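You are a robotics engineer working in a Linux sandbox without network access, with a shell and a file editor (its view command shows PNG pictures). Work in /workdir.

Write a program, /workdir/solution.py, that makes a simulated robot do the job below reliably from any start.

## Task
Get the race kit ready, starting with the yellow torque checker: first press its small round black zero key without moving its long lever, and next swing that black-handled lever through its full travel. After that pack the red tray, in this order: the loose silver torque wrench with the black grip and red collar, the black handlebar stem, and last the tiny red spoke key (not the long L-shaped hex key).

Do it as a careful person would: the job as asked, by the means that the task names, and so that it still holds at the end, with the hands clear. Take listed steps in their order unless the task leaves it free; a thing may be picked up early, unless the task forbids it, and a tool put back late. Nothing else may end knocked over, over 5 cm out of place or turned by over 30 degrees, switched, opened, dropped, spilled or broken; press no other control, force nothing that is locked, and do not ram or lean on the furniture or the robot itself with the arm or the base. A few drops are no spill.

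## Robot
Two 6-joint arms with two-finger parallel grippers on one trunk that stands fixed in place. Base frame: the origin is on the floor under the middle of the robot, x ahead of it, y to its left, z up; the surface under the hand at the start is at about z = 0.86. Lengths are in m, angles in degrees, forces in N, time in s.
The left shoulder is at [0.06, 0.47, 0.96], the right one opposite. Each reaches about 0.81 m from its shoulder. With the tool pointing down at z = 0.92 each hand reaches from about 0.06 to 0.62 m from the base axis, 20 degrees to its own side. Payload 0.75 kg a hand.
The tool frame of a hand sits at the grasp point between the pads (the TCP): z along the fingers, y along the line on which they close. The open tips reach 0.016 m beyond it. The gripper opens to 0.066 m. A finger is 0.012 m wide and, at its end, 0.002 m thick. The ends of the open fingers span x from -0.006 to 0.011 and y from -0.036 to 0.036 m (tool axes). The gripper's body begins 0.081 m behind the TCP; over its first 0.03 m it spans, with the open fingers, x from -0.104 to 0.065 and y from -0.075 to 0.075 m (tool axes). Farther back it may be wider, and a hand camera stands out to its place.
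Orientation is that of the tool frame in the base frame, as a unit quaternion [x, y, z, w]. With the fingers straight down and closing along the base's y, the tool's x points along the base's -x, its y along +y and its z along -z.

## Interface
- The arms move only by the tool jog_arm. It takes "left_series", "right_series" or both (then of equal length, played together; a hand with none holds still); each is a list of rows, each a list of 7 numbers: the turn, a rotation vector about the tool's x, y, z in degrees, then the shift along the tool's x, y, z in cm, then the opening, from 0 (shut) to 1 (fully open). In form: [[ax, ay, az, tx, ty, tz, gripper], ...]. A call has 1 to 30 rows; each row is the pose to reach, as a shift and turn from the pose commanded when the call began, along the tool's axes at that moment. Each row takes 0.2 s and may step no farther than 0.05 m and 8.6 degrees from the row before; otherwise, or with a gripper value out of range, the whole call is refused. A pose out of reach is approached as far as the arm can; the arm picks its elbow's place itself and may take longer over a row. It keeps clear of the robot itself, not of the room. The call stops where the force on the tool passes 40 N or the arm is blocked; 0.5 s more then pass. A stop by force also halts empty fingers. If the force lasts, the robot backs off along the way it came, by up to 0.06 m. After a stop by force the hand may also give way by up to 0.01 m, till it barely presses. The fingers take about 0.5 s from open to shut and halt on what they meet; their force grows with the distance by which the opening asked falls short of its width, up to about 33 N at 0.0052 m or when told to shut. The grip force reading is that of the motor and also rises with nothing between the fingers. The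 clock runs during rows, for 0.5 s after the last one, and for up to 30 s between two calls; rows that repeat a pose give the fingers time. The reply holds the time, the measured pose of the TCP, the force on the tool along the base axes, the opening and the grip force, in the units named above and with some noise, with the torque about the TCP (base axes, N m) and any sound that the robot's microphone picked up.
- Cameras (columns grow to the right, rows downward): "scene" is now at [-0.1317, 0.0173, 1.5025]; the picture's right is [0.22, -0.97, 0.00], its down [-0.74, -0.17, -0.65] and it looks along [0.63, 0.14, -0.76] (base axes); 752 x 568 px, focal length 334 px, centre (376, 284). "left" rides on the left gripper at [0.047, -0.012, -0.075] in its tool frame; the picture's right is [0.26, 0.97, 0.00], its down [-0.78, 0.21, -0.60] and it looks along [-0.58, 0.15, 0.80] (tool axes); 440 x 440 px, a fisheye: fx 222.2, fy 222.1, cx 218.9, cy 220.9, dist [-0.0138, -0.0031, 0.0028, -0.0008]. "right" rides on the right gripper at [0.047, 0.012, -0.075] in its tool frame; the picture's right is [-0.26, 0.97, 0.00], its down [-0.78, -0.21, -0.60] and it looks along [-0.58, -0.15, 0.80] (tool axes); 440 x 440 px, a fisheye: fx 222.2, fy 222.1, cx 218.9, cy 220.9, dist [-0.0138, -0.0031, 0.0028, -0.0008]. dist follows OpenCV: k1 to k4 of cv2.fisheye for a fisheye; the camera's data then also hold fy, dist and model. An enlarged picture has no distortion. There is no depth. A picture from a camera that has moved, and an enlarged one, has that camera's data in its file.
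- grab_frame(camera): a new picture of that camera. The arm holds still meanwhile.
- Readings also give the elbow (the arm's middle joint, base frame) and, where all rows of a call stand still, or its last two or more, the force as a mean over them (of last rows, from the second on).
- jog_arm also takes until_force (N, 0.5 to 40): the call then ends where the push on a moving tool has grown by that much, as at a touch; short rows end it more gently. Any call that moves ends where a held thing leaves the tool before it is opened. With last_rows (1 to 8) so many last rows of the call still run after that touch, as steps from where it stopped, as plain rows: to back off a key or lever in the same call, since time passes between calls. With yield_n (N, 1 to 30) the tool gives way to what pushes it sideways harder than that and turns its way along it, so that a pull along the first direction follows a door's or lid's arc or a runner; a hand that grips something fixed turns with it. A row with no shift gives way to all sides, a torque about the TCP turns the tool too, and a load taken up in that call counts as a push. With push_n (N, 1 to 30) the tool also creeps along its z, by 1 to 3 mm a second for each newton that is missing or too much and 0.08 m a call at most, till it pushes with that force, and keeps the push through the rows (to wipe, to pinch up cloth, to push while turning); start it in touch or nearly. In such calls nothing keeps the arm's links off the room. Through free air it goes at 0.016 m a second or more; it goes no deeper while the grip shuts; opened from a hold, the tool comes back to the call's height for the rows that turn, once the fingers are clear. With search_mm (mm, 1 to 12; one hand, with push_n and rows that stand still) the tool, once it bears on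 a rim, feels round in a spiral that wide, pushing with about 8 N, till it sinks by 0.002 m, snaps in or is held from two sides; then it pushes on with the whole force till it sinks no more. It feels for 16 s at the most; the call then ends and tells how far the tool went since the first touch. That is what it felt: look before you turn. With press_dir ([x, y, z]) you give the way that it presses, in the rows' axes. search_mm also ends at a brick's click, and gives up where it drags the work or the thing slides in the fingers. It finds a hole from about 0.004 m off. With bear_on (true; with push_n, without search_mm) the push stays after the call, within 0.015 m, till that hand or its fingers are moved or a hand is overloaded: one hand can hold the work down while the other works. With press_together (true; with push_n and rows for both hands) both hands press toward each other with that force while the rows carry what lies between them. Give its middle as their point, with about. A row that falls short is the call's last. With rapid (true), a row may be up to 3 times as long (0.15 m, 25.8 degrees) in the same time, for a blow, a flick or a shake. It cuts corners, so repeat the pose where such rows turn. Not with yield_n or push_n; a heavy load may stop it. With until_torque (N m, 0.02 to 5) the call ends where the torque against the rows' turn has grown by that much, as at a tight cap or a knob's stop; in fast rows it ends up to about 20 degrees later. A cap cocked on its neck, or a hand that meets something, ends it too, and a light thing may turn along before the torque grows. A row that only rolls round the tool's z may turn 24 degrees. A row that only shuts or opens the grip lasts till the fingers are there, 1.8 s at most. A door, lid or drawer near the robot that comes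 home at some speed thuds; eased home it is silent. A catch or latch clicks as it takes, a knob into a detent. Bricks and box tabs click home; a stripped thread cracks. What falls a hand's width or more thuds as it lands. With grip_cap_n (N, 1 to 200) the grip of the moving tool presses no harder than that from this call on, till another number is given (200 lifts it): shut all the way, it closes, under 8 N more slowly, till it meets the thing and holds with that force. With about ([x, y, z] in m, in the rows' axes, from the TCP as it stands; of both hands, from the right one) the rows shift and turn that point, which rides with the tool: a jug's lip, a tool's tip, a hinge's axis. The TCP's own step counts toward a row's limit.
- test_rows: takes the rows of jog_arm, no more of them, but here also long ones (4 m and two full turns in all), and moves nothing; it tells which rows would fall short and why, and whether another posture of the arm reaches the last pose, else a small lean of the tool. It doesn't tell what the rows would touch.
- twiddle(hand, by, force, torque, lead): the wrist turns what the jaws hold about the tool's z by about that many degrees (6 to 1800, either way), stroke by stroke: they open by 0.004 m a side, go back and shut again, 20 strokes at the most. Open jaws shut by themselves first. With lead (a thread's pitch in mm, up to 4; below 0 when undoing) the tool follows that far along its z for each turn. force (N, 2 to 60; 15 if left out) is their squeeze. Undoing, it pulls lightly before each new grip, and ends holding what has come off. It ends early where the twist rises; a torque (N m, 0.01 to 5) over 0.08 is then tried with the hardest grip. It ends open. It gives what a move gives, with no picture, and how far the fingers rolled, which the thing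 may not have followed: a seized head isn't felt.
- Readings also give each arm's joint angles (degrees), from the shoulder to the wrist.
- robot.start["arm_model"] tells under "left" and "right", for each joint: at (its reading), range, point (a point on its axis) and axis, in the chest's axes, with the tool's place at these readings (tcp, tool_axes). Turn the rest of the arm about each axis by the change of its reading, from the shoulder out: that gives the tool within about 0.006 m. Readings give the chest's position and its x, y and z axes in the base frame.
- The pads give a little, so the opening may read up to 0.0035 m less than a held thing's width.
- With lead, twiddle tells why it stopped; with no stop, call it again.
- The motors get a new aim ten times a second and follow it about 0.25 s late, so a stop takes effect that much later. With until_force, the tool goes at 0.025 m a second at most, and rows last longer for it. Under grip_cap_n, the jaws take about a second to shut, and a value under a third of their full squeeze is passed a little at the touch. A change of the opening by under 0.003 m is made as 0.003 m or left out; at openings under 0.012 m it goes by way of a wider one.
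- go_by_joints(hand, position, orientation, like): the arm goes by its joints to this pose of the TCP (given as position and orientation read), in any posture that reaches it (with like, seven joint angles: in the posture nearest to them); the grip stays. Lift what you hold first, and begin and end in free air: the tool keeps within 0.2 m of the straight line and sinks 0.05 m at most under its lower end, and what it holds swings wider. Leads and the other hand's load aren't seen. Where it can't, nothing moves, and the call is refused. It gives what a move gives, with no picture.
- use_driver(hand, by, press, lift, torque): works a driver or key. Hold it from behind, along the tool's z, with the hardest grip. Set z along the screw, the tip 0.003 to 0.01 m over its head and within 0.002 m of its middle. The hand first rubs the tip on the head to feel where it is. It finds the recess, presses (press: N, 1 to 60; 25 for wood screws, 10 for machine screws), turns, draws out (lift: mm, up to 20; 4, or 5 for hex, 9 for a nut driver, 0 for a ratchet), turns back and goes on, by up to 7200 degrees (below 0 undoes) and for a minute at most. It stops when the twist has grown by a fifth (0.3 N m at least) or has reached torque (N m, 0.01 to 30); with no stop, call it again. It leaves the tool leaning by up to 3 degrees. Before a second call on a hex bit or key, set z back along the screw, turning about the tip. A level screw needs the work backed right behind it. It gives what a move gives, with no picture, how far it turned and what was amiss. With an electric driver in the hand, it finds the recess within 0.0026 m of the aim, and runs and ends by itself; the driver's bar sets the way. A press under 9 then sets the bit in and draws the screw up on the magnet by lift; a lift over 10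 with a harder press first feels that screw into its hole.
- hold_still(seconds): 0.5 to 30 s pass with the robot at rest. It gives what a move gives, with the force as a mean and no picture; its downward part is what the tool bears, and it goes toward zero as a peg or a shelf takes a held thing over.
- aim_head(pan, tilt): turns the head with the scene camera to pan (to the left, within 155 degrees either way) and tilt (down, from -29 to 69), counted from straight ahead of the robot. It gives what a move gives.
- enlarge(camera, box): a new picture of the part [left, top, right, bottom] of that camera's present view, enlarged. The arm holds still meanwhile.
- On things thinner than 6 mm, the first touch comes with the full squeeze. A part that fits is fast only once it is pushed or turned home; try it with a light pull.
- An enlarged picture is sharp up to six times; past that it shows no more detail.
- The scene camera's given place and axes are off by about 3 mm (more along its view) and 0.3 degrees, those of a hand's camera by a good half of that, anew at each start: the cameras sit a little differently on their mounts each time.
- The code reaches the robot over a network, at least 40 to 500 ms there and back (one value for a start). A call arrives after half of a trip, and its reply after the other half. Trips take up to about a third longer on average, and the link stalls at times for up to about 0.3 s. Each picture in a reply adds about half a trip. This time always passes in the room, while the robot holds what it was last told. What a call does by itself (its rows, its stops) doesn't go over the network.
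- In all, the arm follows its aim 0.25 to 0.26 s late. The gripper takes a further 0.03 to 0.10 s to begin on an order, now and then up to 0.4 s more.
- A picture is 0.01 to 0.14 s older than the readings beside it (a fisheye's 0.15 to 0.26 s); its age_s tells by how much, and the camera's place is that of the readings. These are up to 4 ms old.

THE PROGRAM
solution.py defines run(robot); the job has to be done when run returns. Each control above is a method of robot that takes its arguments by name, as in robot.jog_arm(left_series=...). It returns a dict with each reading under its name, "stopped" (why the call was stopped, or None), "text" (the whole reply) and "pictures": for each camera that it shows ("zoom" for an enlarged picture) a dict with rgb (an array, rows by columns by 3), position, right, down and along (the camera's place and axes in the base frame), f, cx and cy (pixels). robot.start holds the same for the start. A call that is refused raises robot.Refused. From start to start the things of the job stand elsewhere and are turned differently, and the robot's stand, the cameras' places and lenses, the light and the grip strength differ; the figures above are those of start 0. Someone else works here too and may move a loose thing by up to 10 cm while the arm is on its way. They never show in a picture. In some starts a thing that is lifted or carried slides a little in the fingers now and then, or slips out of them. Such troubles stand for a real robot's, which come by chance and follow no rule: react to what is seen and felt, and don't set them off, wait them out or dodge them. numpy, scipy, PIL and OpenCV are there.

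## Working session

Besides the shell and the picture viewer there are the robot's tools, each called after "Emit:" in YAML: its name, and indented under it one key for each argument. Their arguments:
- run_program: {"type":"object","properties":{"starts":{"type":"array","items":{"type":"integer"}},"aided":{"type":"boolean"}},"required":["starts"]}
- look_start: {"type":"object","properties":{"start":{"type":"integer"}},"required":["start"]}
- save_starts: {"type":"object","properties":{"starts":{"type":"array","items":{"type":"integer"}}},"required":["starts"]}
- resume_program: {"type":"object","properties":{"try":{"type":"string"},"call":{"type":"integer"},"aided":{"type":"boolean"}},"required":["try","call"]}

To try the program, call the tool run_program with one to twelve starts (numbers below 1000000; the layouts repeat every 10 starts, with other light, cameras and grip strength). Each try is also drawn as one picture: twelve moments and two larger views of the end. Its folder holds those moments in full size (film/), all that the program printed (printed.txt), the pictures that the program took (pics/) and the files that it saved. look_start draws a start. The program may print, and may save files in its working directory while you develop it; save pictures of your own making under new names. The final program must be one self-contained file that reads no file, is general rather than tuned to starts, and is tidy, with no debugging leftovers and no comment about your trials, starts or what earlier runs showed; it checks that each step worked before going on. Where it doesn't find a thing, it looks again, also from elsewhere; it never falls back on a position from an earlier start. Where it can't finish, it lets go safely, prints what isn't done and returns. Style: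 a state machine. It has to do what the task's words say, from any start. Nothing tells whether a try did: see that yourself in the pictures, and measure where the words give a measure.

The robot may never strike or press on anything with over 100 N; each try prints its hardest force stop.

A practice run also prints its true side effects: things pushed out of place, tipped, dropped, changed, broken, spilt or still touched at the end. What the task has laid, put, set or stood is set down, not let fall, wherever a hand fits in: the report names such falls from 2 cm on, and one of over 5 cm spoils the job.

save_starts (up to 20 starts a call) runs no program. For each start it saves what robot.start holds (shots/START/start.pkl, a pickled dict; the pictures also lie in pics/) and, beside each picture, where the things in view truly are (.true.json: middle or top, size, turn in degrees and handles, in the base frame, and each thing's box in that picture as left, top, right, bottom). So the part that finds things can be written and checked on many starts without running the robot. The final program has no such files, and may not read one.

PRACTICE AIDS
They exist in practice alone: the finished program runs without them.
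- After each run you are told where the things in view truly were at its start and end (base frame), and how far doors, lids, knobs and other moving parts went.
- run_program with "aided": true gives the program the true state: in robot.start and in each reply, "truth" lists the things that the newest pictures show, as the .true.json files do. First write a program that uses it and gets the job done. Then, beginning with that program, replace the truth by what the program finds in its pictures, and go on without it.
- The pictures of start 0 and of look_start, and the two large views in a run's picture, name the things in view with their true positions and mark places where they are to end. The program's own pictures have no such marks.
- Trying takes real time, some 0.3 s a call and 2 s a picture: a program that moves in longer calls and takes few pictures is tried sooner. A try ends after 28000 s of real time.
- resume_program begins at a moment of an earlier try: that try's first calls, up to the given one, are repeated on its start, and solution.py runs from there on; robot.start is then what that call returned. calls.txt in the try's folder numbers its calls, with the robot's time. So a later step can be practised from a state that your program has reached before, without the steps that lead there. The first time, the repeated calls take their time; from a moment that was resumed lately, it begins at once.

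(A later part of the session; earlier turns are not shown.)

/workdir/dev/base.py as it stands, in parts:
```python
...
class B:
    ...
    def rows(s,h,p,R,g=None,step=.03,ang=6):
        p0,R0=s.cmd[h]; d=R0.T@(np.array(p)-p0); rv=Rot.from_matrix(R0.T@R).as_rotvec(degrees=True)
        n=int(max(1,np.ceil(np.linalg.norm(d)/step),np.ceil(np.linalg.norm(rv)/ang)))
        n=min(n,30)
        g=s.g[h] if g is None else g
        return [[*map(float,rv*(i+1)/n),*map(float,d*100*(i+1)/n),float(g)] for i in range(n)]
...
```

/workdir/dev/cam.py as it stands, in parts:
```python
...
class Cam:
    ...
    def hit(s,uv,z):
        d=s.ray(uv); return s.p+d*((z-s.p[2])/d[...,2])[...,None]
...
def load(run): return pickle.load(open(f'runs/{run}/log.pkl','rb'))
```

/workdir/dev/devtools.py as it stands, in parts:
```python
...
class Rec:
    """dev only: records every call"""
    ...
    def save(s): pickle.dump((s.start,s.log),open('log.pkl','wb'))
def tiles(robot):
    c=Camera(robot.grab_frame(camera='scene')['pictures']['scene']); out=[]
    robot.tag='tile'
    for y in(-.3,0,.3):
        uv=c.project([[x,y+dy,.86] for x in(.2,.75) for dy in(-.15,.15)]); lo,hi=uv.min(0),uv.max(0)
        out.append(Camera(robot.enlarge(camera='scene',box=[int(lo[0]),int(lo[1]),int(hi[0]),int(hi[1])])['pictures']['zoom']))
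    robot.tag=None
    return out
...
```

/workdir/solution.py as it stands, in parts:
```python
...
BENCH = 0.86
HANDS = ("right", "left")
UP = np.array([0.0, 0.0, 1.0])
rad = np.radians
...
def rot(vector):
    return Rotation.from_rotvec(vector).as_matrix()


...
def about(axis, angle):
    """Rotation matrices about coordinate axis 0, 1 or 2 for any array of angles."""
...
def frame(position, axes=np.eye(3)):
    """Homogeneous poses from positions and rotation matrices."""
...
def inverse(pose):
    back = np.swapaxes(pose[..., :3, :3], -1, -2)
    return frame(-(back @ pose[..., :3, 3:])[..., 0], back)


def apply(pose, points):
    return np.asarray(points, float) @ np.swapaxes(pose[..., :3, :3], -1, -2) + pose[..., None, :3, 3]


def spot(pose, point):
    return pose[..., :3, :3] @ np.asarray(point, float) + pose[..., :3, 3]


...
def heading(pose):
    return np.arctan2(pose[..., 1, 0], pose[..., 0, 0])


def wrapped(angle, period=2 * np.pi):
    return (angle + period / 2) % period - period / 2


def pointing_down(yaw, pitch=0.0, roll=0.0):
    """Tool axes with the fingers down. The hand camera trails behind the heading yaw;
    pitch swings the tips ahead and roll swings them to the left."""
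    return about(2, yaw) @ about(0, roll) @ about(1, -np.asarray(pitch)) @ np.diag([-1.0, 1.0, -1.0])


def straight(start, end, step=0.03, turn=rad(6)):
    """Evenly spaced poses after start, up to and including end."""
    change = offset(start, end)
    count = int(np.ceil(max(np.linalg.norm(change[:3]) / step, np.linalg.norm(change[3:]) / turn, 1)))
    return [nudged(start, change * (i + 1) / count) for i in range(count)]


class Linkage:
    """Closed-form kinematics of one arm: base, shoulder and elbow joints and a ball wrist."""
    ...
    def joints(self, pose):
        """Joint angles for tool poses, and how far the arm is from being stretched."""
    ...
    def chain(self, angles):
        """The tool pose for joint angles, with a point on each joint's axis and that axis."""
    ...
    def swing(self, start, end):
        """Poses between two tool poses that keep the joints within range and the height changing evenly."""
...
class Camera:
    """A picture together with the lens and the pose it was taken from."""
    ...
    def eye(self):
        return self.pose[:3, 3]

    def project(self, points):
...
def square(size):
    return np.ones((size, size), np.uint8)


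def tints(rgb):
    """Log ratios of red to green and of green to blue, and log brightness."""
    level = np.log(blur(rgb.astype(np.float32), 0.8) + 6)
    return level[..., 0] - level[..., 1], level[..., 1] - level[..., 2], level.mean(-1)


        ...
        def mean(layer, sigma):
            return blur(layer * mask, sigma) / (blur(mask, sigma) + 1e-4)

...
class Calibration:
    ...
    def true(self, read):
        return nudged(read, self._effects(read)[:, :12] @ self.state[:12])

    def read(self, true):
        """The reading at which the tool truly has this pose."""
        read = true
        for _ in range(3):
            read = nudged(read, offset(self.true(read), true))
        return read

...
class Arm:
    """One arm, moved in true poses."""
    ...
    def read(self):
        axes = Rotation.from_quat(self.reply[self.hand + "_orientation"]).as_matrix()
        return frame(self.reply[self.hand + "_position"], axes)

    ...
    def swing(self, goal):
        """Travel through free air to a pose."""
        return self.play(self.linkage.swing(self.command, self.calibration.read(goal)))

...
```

View /workdir/view/a.png

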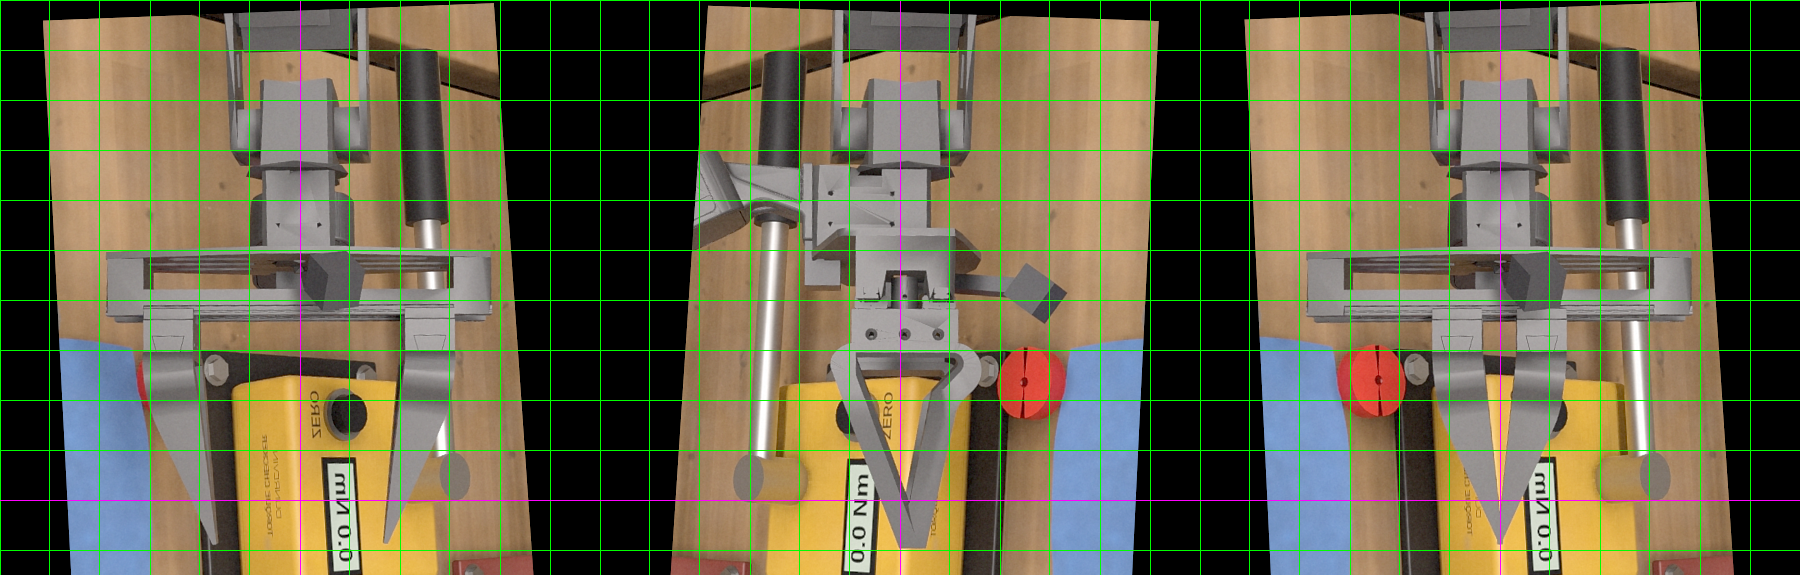

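```bash
cd /workdir
cat > dev/t6.py <<'E'
from cam import *
np.set_printoptions(suppress=True,linewidth=200,precision=1)
st,log=load('002_start4'); Z=[Cam(r['pictures']['zoom']) for n,t,k,r,c in log if n=='enlarge']
def m(i,name,uv,z,o): print(name,(Z[i].hit(np.array(uv,float),z)[...,:2]-o).round(4).__mul__(1e3).tolist())
o=Z[0].hit(np.array([380.,258]),.93)[:2]-[.48,-.078]; print('bias',o*1e3)
p=np.array([.535,-.04])+o
for z in(.955,.958,.96): m(0,f'post top {z}',[[273,113],[236,113],[310,113]],z,p)
m(0,'post foot',[[274,209]],.92,p)
m(0,'key',[[351,258],[410,258]],.93,p); m(0,'ring',[[339,284],[420,284]],.921,p)
m(0,'box top far',[[116,153],[424,153]],.918,p); m(0,'box near',[[110,358],[444,358]],.916,p); m(0,'box foot',[[113,454],[436,454]],.868,p)
m(0,'disp',[[128,269],[312,269],[127,321],[313,320]],.921,p)
m(0,'plate',[[68,229],[459,229],[59,502],[491,501]],.868,p); m(0,'platefoot',[[59,514]],.86,p);m(0,'bolt',[[91,472],[458,471],[94,240]],.873,p)
m(1,'shaft',[[300,256],[300,293]],.945,p); m(1,'grip',[[428,273],[668,273],[550,244],[550,303]],.945,p)
w=np.array([.3,-.241])+o
m(2,'head',[[49,262],[131,262],[90,232],[90,292]],.882,w); m(2,'headfoot',[[87,330]],.862,w); m(2,'sq',[[92,252]],.892,w)
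m(2,'shaft',[[280,258],[280,298]],.872,w); m(2,'collar',[[436,278],[486,278],[460,248],[460,306]],.872,w); m(2,'grip',[[727,278],[620,242],[620,313]],.872,w)
s=np.array([.535,.059])+o
m(3,'steer top',[[302,352],[435,352],[368,310],[368,395]],.90,s); m(3,'steer foot',[[372,497]],.86,s)
m(3,'shaft',[[328,230],[440,230]],.88,s); m(3,'bar',[[313,140],[464,140],[390,82],[325,210]],.88,s); m(3,'bolts',[[338,58],[442,58]],.892,s)
m(3,'tray',[[261,256],[245,268]],.91,np.array([.36,.2])+o); m(3,'floor',[[228,378]],.864,np.array([.36,.2])+o)
m(0,'spoke',[[388,535],[500,535],[444,494]],.873,np.array([.4,-.1])+o)
E
python3 dev/t6.py | sed 's/000000*[0-9]//g; s/99999*[0-9]/9/g'
```

```text
bias [11.7 -0.4]
post top 0.955 [[-3.0, 0.5], [-2.9, 14.3], [-3.0, -13.29]]
post top 0.958 [[-6.7, 0.7], [-6.6, 14.4], [-6.7, -13.0]]
post top 0.96 [[-9.1, 0.8], [-9.1, 14.5], [-9.2, -12.8]]
post foot [[-16.8, -0.7]]
key [[-55.0, -27.4], [-55.0, -49.0]]
ring [[-59.2, -23.3], [-59.3, -53.1]]
box top far [[18.3, 59.9], [18.1, -60.5]]
box near [[-92.39, 60.6], [-92.6, -59.8]]
box foot [[-95.3, 60.4], [-95.5, -61.0]]
disp [[-51.0, 54.5], [-51.1, -13.7], [-78.5, 54.6], [-78.1, -12.9]]
plate [[30.0, 80.69], [29.8, -80.0], [-119.3, 80.0], [-119.1, -79.5]]
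platefoot [[-118.2, 80.3]]
bolt [[-108.89, 68.3], [-108.7, -67.6], [17.8, 69.6]]
shaft [[10.7, -96.19], [-14.4, -93.7]]
grip [[-1.0, -151.29], [-1.2, -256.7], [18.9, -208.5], [-21.2, -201.2]]
head [[-3.4, 128.3], [-3.5, 96.69], [10.8, 110.9], [-17.4, 114.0]]
headfoot [[-21.5, 113.1]]
sq [[-5.89, 113.3]]
shaft [[5.4, 35.5], [-13.5, 38.8]]
collar [[-4.2, -23.59], [-4.3, -43.1], [10.1, -36.3], [-17.3, -29.9]]
grip [[-4.4, -137.0], [12.9, -100.2], [-20.7, -90.7]]
steer top [[-59.3, 19.8], [-59.4, -17.6], [-42.3, 2.0], [-76.39, 0.5]]
steer foot [[-77.7, 1.5]]
shaft [[13.7, 17.6], [13.6, -16.2]]
bar [[55.0, 24.5], [54.9, -22.4], [82.9, 1.7], [22.59, 19.0]]
bolts [[79.9, 17.2], [79.9, -15.29]]
tray [[144.4, -108.5], [139.4, -104.3]]
floor [[141.7, -95.2]]
spoke [[-4.8, 20.2], [-4.8, -20.29], [15.0, -1.6]]
```

```bash
cd /workdir
cat > dev/t7.py <<'E'
import sys; sys.path.insert(0,'/workdir')
from solution import *
for run in('003_start4','003_start8','003_start1'):
  st_,log=pickle.load(open(f'runs/{run}/log.pkl','rb'))
  for h in HANDS:
    L=Linkage(st_['arm_model'][h],np.array(st_['chest position'])); prev=None; rows=[]
    for n,t,k,r,c in log:
        if n!='jog_arm' or h+'_series' not in k: continue
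        if any('out of reach' in x for x in r): break
        cmd=frame(*c[h]); read=frame(r[h+'_position'],Rotation.from_quat(r[h+'_orientation']).as_matrix())
        qc=L.joints(cmd)[0]; qr=L.joints(read)[0]
        if prev is not None:
            d=qc-L.joints(straight(prev,cmd)[-2] if len(straight(prev,cmd))>1 else prev)[0]
            rel=lambda q: np.r_[q[0],q[1],q[2]-q[1],q[3:]]
            _,pts,ax=L.chain(qr); F=np.array(r[h+'_ft_force']); M=np.array(r[h+'_moment']); tau=(np.cross(ax,read[:3,3]-pts)@F+ax@M)
            rows.append((np.degrees(rel(d)),np.degrees(rel(qr-qc)),tau))
        prev=cmd
    if run=='003_start4' and h=='left':
        for d,l,tau in rows: print('d',d,'lag',np.round(l,2).tolist(),'tau',np.round(tau,2).tolist())
    D,Lg,T=map(np.array,zip(*rows))
    print(run,h,' '.join('j%d +:%.2f -:%.2f t%.1f'%(j+1,Lg[D[:,j]>.3,j].mean(),Lg[D[:,j]<-.3,j].mean(),abs(T[abs(D[:,j])>.3,j]).mean()) for j in range(6)))
E
python3 dev/t7.py 2>/dev/null
```

```text
003_start4 right j1 +:-0.31 -:0.09 t0.3 j2 +:-0.56 -:0.98 t1.7 j3 +:-0.48 -:0.86 t4.4 j4 +:nan -:-0.23 t0.2 j5 +:-0.09 -:0.41 t2.8 j6 +:-0.55 -:0.18 t0.0
d [-2.   4.8 -4.3  0.  -0.5 -2. ] lag [0.01, -0.38, 1.17, 0.34, -0.1, 0.15] tau [0.21, 0.87, 4.63, 0.02, 3.15, 0.02]
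d [-1.4  2.5  1.6  0.  -4.  -1.4] lag [0.12, -0.0, -0.52, 0.49, 0.35, 0.13] tau [0.26, -2.13, -2.09, 0.09, -0.04, 0.01]
d [ 0.  0.  0. -0.  0.  6.] lag [-0.12, 0.37, -0.22, 0.6, -0.12, -0.67] tau [0.22, -1.57, -0.91, 0.09, 0.33, -0.04]
d [ 0.   0.   0.  -0.   0.   5.6] lag [-0.06, 0.46, -0.11, 0.53, -0.1, -0.55] tau [-0.01, -0.37, 1.32, -0.05, 1.17, -0.04]
d [ 0.  0.  0.  0.  0. -6.] lag [-0.19, 0.52, -0.12, 0.69, -0.1, 0.03] tau [-0.11, -0.31, 0.47, 0.0, 0.47, 0.01]
d [ 1.  -2.6  5.3  0.  -2.7  1. ] lag [-0.3, 1.92, -0.79, 0.58, 0.54, -0.5] tau [-0.08, -0.13, -4.78, -0.02, -2.76, 0.0]
d [ 0.6 -0.6  1.1 -0.  -0.5  6.6] lag [-0.45, 1.84, -0.69, 0.59, 0.12, -0.91] tau [-0.32, -0.1, -4.77, -0.3, -2.64, -0.03]
d [-1.9  3.8 -7.2 -0.   3.4  1.9] lag [0.18, 0.1, 0.63, 0.59, -0.36, -0.34] tau [-0.08, 1.74, 5.5, -0.19, 3.06, -0.05]
d [-1.3  3.2 -4.9  0.2 -0.8  1.2] lag [0.16, 0.55, 0.16, 0.43, 0.45, -0.32] tau [0.3, 2.61, 6.15, 0.03, 3.99, -0.0]
d [ -1.2   6.1 -10.3   0.4   0.4  -1.1] lag [0.18, 0.43, 0.88, 0.39, -0.15, 0.08] tau [0.15, 4.91, 7.61, -0.03, 6.34, 0.0]
d [ 2.9  0.6 -1.9  0.   2.3  1.3] lag [-0.31, 2.34, -0.73, 0.46, 0.22, -0.17] tau [0.28, 3.9, 4.52, 0.05, 2.43, -0.05]
003_start4 left j1 +:-0.35 -:0.13 t0.2 j2 +:0.51 -:1.88 t2.0 j3 +:-0.67 -:0.42 t5.0 j4 +:0.39 -:nan t0.0 j5 +:-0.10 -:0.27 t3.1 j6 +:-0.50 -:0.10 t0.0
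003_start8 right j1 +:-0.20 -:0.15 t0.3 j2 +:-0.07 -:1.19 t1.3 j3 +:-0.48 -:0.39 t3.6 j4 +:nan -:-0.46 t0.3 j5 +:-0.14 -:0.27 t2.3 j6 +:-0.26 -:0.34 t0.0
003_start8 left j1 +:-0.43 -:-0.04 t0.3 j2 +:0.07 -:1.50 t2.4 j3 +:-0.51 -:1.19 t5.3 j4 +:0.71 -:nan t0.1 j5 +:-0.46 -:0.33 t3.0 j6 +:-0.58 -:-0.09 t0.0
003_start1 right j1 +:-0.32 -:0.10 t0.3 j2 +:-0.38 -:1.19 t1.7 j3 +:-0.47 -:0.69 t4.3 j4 +:nan -:-0.09 t0.0 j5 +:0.00 -:0.23 t2.8 j6 +:-0.49 -:0.03 t0.0
003_start1 left j1 +:0.13 -:0.48 t0.2 j2 +:0.39 -:1.50 t1.6 j3 +:-0.98 -:-0.70 t3.9 j4 +:0.02 -:nan t0.1 j5 +:0.74 -:0.71 t2.6 j6 +:-0.05 -:0.51 t0.0
```

```bash
cd /workdir
cat > src/30_things.py <<'E'


# ---------------------------------------------------------------- the things and how they are found

RED, BLACK, STEEL, YELLOW = range(4)


class Part:
    """A convex piece of a thing: a box, or a rod along its own z."""

    def __init__(self, colour, pose, half, is_rod):
        self.colour, self.pose, self.half, self.is_rod = colour, pose, np.array(half), is_rod
        if is_rod:
            ring = np.linspace(0, 2 * np.pi, 20, endpoint=False)
            unit = [(np.cos(a), np.sin(a), z) for z in (-1, 1) for a in ring]
        else:
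            unit = [(x, y, z) for z in (-1, 1) for x in (-1, 1) for y in (-1, 1)]
        self.corners = apply(pose, np.array(unit) * self.half)

    def distance(self, points):
        """Signed distance of points given in the thing's frame."""
        local = np.abs((points - self.pose[:3, 3]) @ self.pose[:3, :3])
        beyond = local - self.half
        if self.is_rod:
            beyond = np.stack([np.hypot(local[..., 0], local[..., 1]) - self.half[0], beyond[..., 2]], -1)
        return np.linalg.norm(np.maximum(beyond, 0), axis=-1) + np.minimum(beyond.max(-1), 0)

    def outline(self):
        """A sparse set of points on the surface, for clearance checks."""
        low, high = np.split(self.corners, 2)
        every = max(len(low) // 8, 1)
        shares = np.linspace(0, 1, int(np.ceil(self.half[2] / 0.015)) + 1)
        return np.vstack([(low + share * (high - low))[::every] for share in shares])


def box(colour, low, high):
    """Sizes of parts are given in mm."""
    low, high = np.array(low) / 1000, np.array(high) / 1000
    return Part(colour, frame((low + high) / 2), (high - low) / 2, False)


def rod(colour, start, end, radius):
    start, end = np.array(start) / 1000, np.array(end) / 1000
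    length = np.linalg.norm(end - start)
    axes = Rotation.align_vectors([end - start], [UP])[0].as_matrix()
    return Part(colour, frame((start + end) / 2, axes), (radius / 1000, radius / 1000, length / 2), True)


class Shape:
    """The parts of a thing in its own frame, whose origin lies on what the thing rests on."""

    def __init__(self, name, parts):
        self.name, self.parts = name, parts
        self.corners = np.vstack([part.corners for part in parts])
        self.outline = np.vstack([part.outline() for part in parts])
        self.middle = (self.corners.min(0) + self.corners.max(0)) / 2
        self.radius = np.linalg.norm((self.corners - self.middle)[:, :2], axis=1).max()


ZERO_KEY = Shape("zero key", [rod(BLACK, (-55, -38, 60), (-55, -38, 70), 10.5)])
CHECKER = Shape("torque checker", [
    box(BLACK, (-115, -80, 0), (35, 80, 8)), box(YELLOW, (-94, -60, 8), (20, 60, 59)),
    rod(STEEL, (0, 0, 60), (0, 0, 94), 13), *ZERO_KEY.parts])
LEVER = Shape("lever", [rod(STEEL, (0, -13, 85), (0, -150, 85), 7.5), rod(BLACK, (0, -150, 85), (0, -250, 85), 12)])
TRAY = Shape("red tray", [
    box(RED, (-150, -110, 0), (150, 110, 4)),
    box(RED, (-150, -110, 0), (150, -106, 50)), box(RED, (-150, 106, 0), (150, 110, 50)),
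    box(RED, (-150, -110, 0), (-146, 110, 50)), box(RED, (146, -110, 0), (150, 110, 50))])
WRENCH = Shape("torque wrench", [
    rod(BLACK, (-129, 0, 12.5), (-40, 0, 12.5), 12.5), rod(RED, (-40, 0, 12.5), (-22, 0, 12.5), 11),
    rod(STEEL, (-22, 0, 12.5), (100, 0, 12.5), 7.5), rod(STEEL, (113.5, 0, 0), (113.5, 0, 23), 15.5)])
STEM = Shape("stem", [
    rod(BLACK, (-56.5, 0, 0), (-56.5, 0, 40), 18), rod(BLACK, (-45, 0, 20), (45, 0, 20), 16),
    rod(BLACK, (52, -22, 20), (52, 22, 20), 20)])
SPOKE_KEY = Shape("spoke key", [rod(RED, (0, 0, 0), (0, 0, 12), 19)])


def colour_layers(rgb):
    """For each colour, +1 where a pixel shows it and -1 where it does not."""
    def above(value, level, width):
        return np.clip((value - level) / width + 0.5, 0, 1)

    warm, yellow, light = tints(rgb)
    wood = (warm > 0.2) & (warm < 0.5) & (yellow > 0.28) & (yellow < 0.7) & (light > 3.9)
    light = light - (np.median(light[wood]) if wood.mean() > 0.03 else 4.6)
    red = above(warm - 0.5 * np.maximum(yellow - 0.4, 0), 0.85, 0.3) * above(light, -1.1, 0.3)
    plain = above(-np.maximum(np.abs(warm - 0.05), 0.8 * np.abs(yellow - 0.06)), -0.2, 0.1)
    dark = above(-light, 0.7, 0.3) * above(-warm, -0.6, 0.2)
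    gold = above(yellow, 0.9, 0.3) * (1 - red)
    black = np.maximum(dark, 0.5 * plain)
    steel = np.maximum(plain * (1 - 0.5 * dark), 0.5 * dark)
    return 2 * np.stack([red, black, steel, gold], -1).astype(np.float32) - 1


class Sight:
    """What is seen from one eye: one picture, or several enlargements."""

    def __init__(self, cameras, free=None):
        self.cameras, self.eye = cameras, cameras[0].eye
        self.colours = [colour_layers(camera.rgb) for camera in cameras]
        self.free = [np.ones(c.rgb.shape[:2], np.float32) if free is None else free for c in cameras]

    def sample(self, layers, points):
        """One layer per camera merged at a grid of points, and the mask of the points in view."""
        merged, seen = 0, np.zeros(points.shape[:2], bool)
        for camera, layer, free in zip(self.cameras, layers, self.free):
            values, inside = camera.sample([layer, free], points)
            new = (inside > 0.99) & ~seen
            merged, seen = merged + values * (new[..., None] if values.ndim == 3 else new), seen | new
        return merged, seen


class View:
    """A sight laid out on a level plane, with what other known things hide or account for blanked."""

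    def __init__(self, sight, middle, half, cell, others):
        self.eye, self.cell = sight.eye, cell
        self.origin = np.array(middle) - np.r_[np.broadcast_to(half, 2), 0]
        x, y = (np.arange(0, 2 * h, cell) for h in np.broadcast_to(half, 2))
        self.points = self.origin + np.stack(np.broadcast_arrays(x[:, None], y[None, :], 0.0), -1)
        colours, self.open = sight.sample(sight.colours, self.points)
        self.gains = [np.ascontiguousarray(colours[..., k]) for k in range(4)]
        for shape, pose in others:
            for part in shape.parts:
                corners = apply(pose, part.corners)
                like = self.mask(corners, 0.0015)
                self.gains[part.colour][like] = np.minimum(self.gains[part.colour][like], 0)
                if corners[:, 2].max() > middle[2] + 0.002:
                    corners[:, 2] = np.maximum(corners[:, 2], middle[2])
                    self.open &= ~self.mask(corners, 0.001)
        for gain in self.gains:
            gain[~self.open] = 0

    def cells(self, points):
        """Where points appear, as columns and rows in sixteenths of a cell."""
        rays = points - self.eye
        flat = self.eye[:2] + rays[:, :2] * ((self.origin[2] - self.eye[2]) / np.minimum(rays[:, 2:], -0.01))
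        return np.round((flat - self.origin[:2])[:, ::-1] / self.cell * 16).astype(np.int32)

    def mask(self, corners, grow=0.0):
        out = np.zeros(self.open.shape, np.uint8)
        cv2.fillConvexPoly(out, cv2.convexHull(self.cells(corners)), 1, shift=4)
        return cv2.dilate(out, square(2 * int(round(grow / self.cell)) + 1)) > 0

    def paint(self, shape, pose):
        """The thing's colours as they would appear, counted from 1."""
        out = np.zeros(self.open.shape, np.uint8)
        cells = self.cells(apply(pose, shape.corners))
        ends = np.cumsum([len(part.corners) for part in shape.parts])
        for part, end in zip(shape.parts, ends):
            cv2.fillConvexPoly(out, cv2.convexHull(cells[end - len(part.corners):end]), part.colour + 1, shift=4)
        return out

    def gain(self, shape, pose):
        painted = self.paint(shape, pose)
        return sum(float(self.gains[c][painted == c + 1].sum()) for c in {part.colour for part in shape.parts})

    def quality(self, shape, pose):
        """How well the thing's colours fill its outline and end there (1 at best), and the share in view."""
        painted = self.paint(shape, pose)
        fills, spills = [], []
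        for colour in {part.colour for part in shape.parts}:
            inside, gain = painted == colour + 1, self.gains[colour]
            rim = cv2.dilate(inside.astype(np.uint8), square(2 * int(0.007 / self.cell) + 1)) > 0
            rim &= cv2.dilate(painted, square(2 * int(0.002 / self.cell) + 1)) == 0
            if (inside & self.open).sum() * self.cell ** 2 > 0.00006:
                fills.append((gain[inside & self.open].mean() + 1) / 2)
                spills.append((gain[rim] > 0.3).mean() if rim.any() else 0)
        if not fills:
            return 0.0, 0.0
        return (np.mean(fills) + min(fills)) / 2 - np.mean(spills), self.open[painted > 0].mean()


def climb(score, count, step=4.0, least=0.3):
    """Pattern search for the best of count values, starting from zeros."""
    units = np.eye(count)
    moves = [s * u for u in units for s in (1, -1)]
    pairs = [s * units[i] + t * units[j] for i in range(count) for j in range(i) for s in (0.7, -0.7) for t in (0.7, -0.7)]
    values = np.zeros(count)
    best = score(values)
    while step >= least:
        for choices in (moves, pairs):
            before = best
            for move in choices:
                while (trial := score(values + step * move)) > best:
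                    values, best = values + step * move, trial
            if best > before:
                break
        else:
            step /= 2
    return values


def fit(shape, pose, sights, others, freedom=(0, 1, 5), pivot=None, step=4.0):
    """Adjust a thing's pose to what is seen. freedom names the shifts (0 to 2) and turns (3 to 5)
    allowed, along the axes of pivot. Returns the pose, its quality and the share of the thing in view."""
    middle = spot(pose, shape.middle)
    pivot = frame(middle) if pivot is None else pivot
    cell = float(np.clip(shape.radius / 110, 0.0004, 0.0012))
    views = [View(sight, middle, 1.15 * shape.radius + 0.03, cell, others) for sight in sights]
    units = np.eye(6)[list(freedom)] * np.r_[[0.001] * 3, [0.0015 / shape.radius] * 3]
    relative = inverse(pivot) @ pose

    def placed(values):
        change = values @ units
        return pivot @ frame(change[:3], rot(change[3:])) @ relative

    def score(values):
        trial = placed(values)
        return sum(view.gain(shape, trial) for view in views) - 1e-6 / cell ** 2 * (values ** 2).sum() / 4

    pose = placed(climb(score, len(freedom), step))
    quality, share = np.array([view.quality(shape, pose) for view in views]).T
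    return pose, quality @ share / (share.sum() + 1e-9), share.max()


def find(shape, sight, others, low, high, floor=BENCH):
    """The best match of a thing lying within a rectangle of the bench: pose, quality and share in view."""
    cell = float(np.clip(shape.radius / 25, 0.002, 0.006))
    middle = np.r_[(np.array(low) + high) / 2, floor + shape.middle[2]]
    half = (np.array(high) - low) / 2
    view = View(sight, middle, half + shape.radius, cell, others)
    stencil = View(sight, middle, cell * np.ceil((shape.radius + 0.04) / cell), cell, [])
    anchor = (int(round((middle[0] - stencil.origin[0]) / cell)),) * 2
    best, best_yaw = np.full(view.open.shape, -np.inf, np.float32), np.zeros(view.open.shape)
    for yaw in np.linspace(0, 2 * np.pi, 60, endpoint=False) if len(shape.parts) > 1 else [0.0]:
        turned = about(2, yaw)
        painted = stencil.paint(shape, frame(middle - turned @ shape.middle, turned))
        rim = (cv2.dilate(painted, square(7)) > 0) & (cv2.dilate(painted, square(3)) == 0)
        score = 0
        for colour in {part.colour for part in shape.parts}:
            inside = painted == colour + 1
            near = rim & (cv2.dilate(inside.astype(np.uint8), square(7)) > 0)
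            kernel = inside / max(inside.sum(), 1) - 0.5 * near / max(near.sum(), 1)
            score = score + cv2.filter2D(view.gains[colour], -1, kernel.astype(np.float32), anchor=anchor)
        best_yaw[score > best] = yaw
        best = np.maximum(best, score)
    best[(np.abs(view.points[..., :2] - middle[:2]) > half).any(-1)] = -np.inf
    results = []
    for _ in range(3):
        at = np.unravel_index(best.argmax(), best.shape)
        for yaw in (best_yaw[at], best_yaw[at] + np.pi) if shape is STEM else (best_yaw[at],):
            turned = about(2, yaw)
            results.append(fit(shape, frame(view.points[at] - turned @ shape.middle, turned), [sight], others))
        if merit(max(results, key=merit)) > 0.8:
            break
        best[np.linalg.norm(view.points - view.points[at], axis=-1) < 0.04] = -np.inf
    return max(results, key=merit)


def merit(match):
    """The quality of a match, lowered where little of the thing is in view."""
    _, quality, share = match
    return quality * min(1.0, share / 0.45)
E
cat > dev/e2.py <<'E'
def run(robot):
    robot=Rec(robot)
    A={h:Arm(robot,h) for h in HANDS}
    for a in A.values(): a.swing(frame([.22,.5*a.side,1.12],pointing_down(0)))
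    robot.aim_head(pan=0,tilt=48); tiles(robot); robot.save()
E
cat >> dev/devtools.py <<'E'
def overlay(cam,things,rgb=None,sc=1):
    im=cv2.resize(cam.rgb if rgb is None else rgb,None,fx=sc,fy=sc,interpolation=cv2.INTER_CUBIC)
    for shape,pose in things:
        for part in shape.parts:
            P=apply(pose,part.corners); r=P-cam.eye; f=(r[:,:2]/-np.minimum(r[:,2:],-.005)).astype(np.float32); h=cv2.convexHull(f,returnPoints=False)[:,0]
            Q=np.vstack([np.linspace(P[a],P[b],8) for a,b in zip(h,np.roll(h,-1))])
            if ((Q-cam.eye)@cam.pose[:3,2]).min()<=0 and cam.fisheye is None: continue
            cv2.polylines(im,[np.round(((np.clip(cam.project(Q),-5000,5000)+.5)*sc-.5)*16).astype(np.int32)],True,(0,255,0),1,cv2.LINE_AA,4)
    return im
def savergb(f,im): cv2.imwrite(f,np.ascontiguousarray(im[...,::-1]))
E
cat > dev/t8.py <<'E'
import sys,time,json; sys.path.insert(0,'/workdir')
from solution import *
def tr(s):
    T={}
    for c in('scene','left','right'):
        for t in json.load(open(f'shots/{s%10}/pics/000_{c}.true.json'))['things']: T[t['name']]=t
    return T
for run_ in sys.argv[1:]:
    st_,log=pickle.load(open(f'{run_}/log.pkl','rb')); T=tr(int(run_.split('start')[1]))
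    cams=[Camera(r['pictures']['zoom']) for n,t,k,r,c in log if t=='tile'][:3]; S=Sight(cams); known=[]; t0=time.time(); out=run_[-8:]
    for sh,n in((CHECKER,'torque checker lever'),(TRAY,'red race tray'),(WRENCH,'torque wrench'),(STEM,'stem'),(SPOKE_KEY,'spoke key')):
        p,q,v=find(sh,S,known,(.2,-.48),(.68,.48)); known.append((sh,p))
        if sh is CHECKER:
            l=fit(LEVER,p,[S],known,(5,),p); known.append((LEVER,l[0])); out+=' L%.1f q%.2f'%(np.degrees(heading(l[0])),l[1])
        c=T[n].get('pivot',T[n]['centre'])
        out+=' | %.1f %.1f y%.1f q%.2f v%.1f'%(*((p[:2,3]-c[:2])*1e3),0 if sh is SPOKE_KEY else np.degrees(wrapped(heading(p)-rad(T[n].get('yaw',0)),np.pi if sh is TRAY else 2*np.pi)),q,v)
    print(out,'%.1fs'%(time.time()-t0))
savergb('view/a.png',np.hstack([overlay(c,known,sc=1.2) for c in cams[1::-1]]))
E
cat src/*.py dev/devtools.py dev/e2.py > solution.py; python3 dev/t8.py runs/003_start8 runs/003_start1 runs/003_start4
```

```text
3_start8 L92.3 q0.00 | -31.6 33.0 y90.9 q0.17 v1.0 | 1.6 -3.5 y0.0 q0.98 v1.0 | 2.2 -4.3 y0.0 q0.77 v1.0 | 1.0 -3.6 y-0.4 q0.74 v1.0 | 2.1 -4.9 y0.0 q0.98 v1.0 1.3s
3_start1 L0.0 q0.72 | 2.6 -0.5 y0.0 q0.39 v1.0 | -1.0 0.6 y0.2 q0.96 v1.0 | 2.3 -2.3 y-0.5 q0.84 v1.0 | 3.3 -1.3 y0.4 q0.88 v1.0 | 1.3 -1.5 y0.0 q0.96 v1.0 1.1s
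3_start4 L0.4 q0.73 | 9.5 0.5 y0.0 q0.39 v1.0 | 6.5 2.0 y0.0 q0.98 v1.0 | 8.0 -2.4 y0.0 q0.80 v1.0 | 10.8 -0.1 y0.2 q0.88 v1.0 | 9.0 -1.0 y0.0 q0.98 v1.0 1.2s
```

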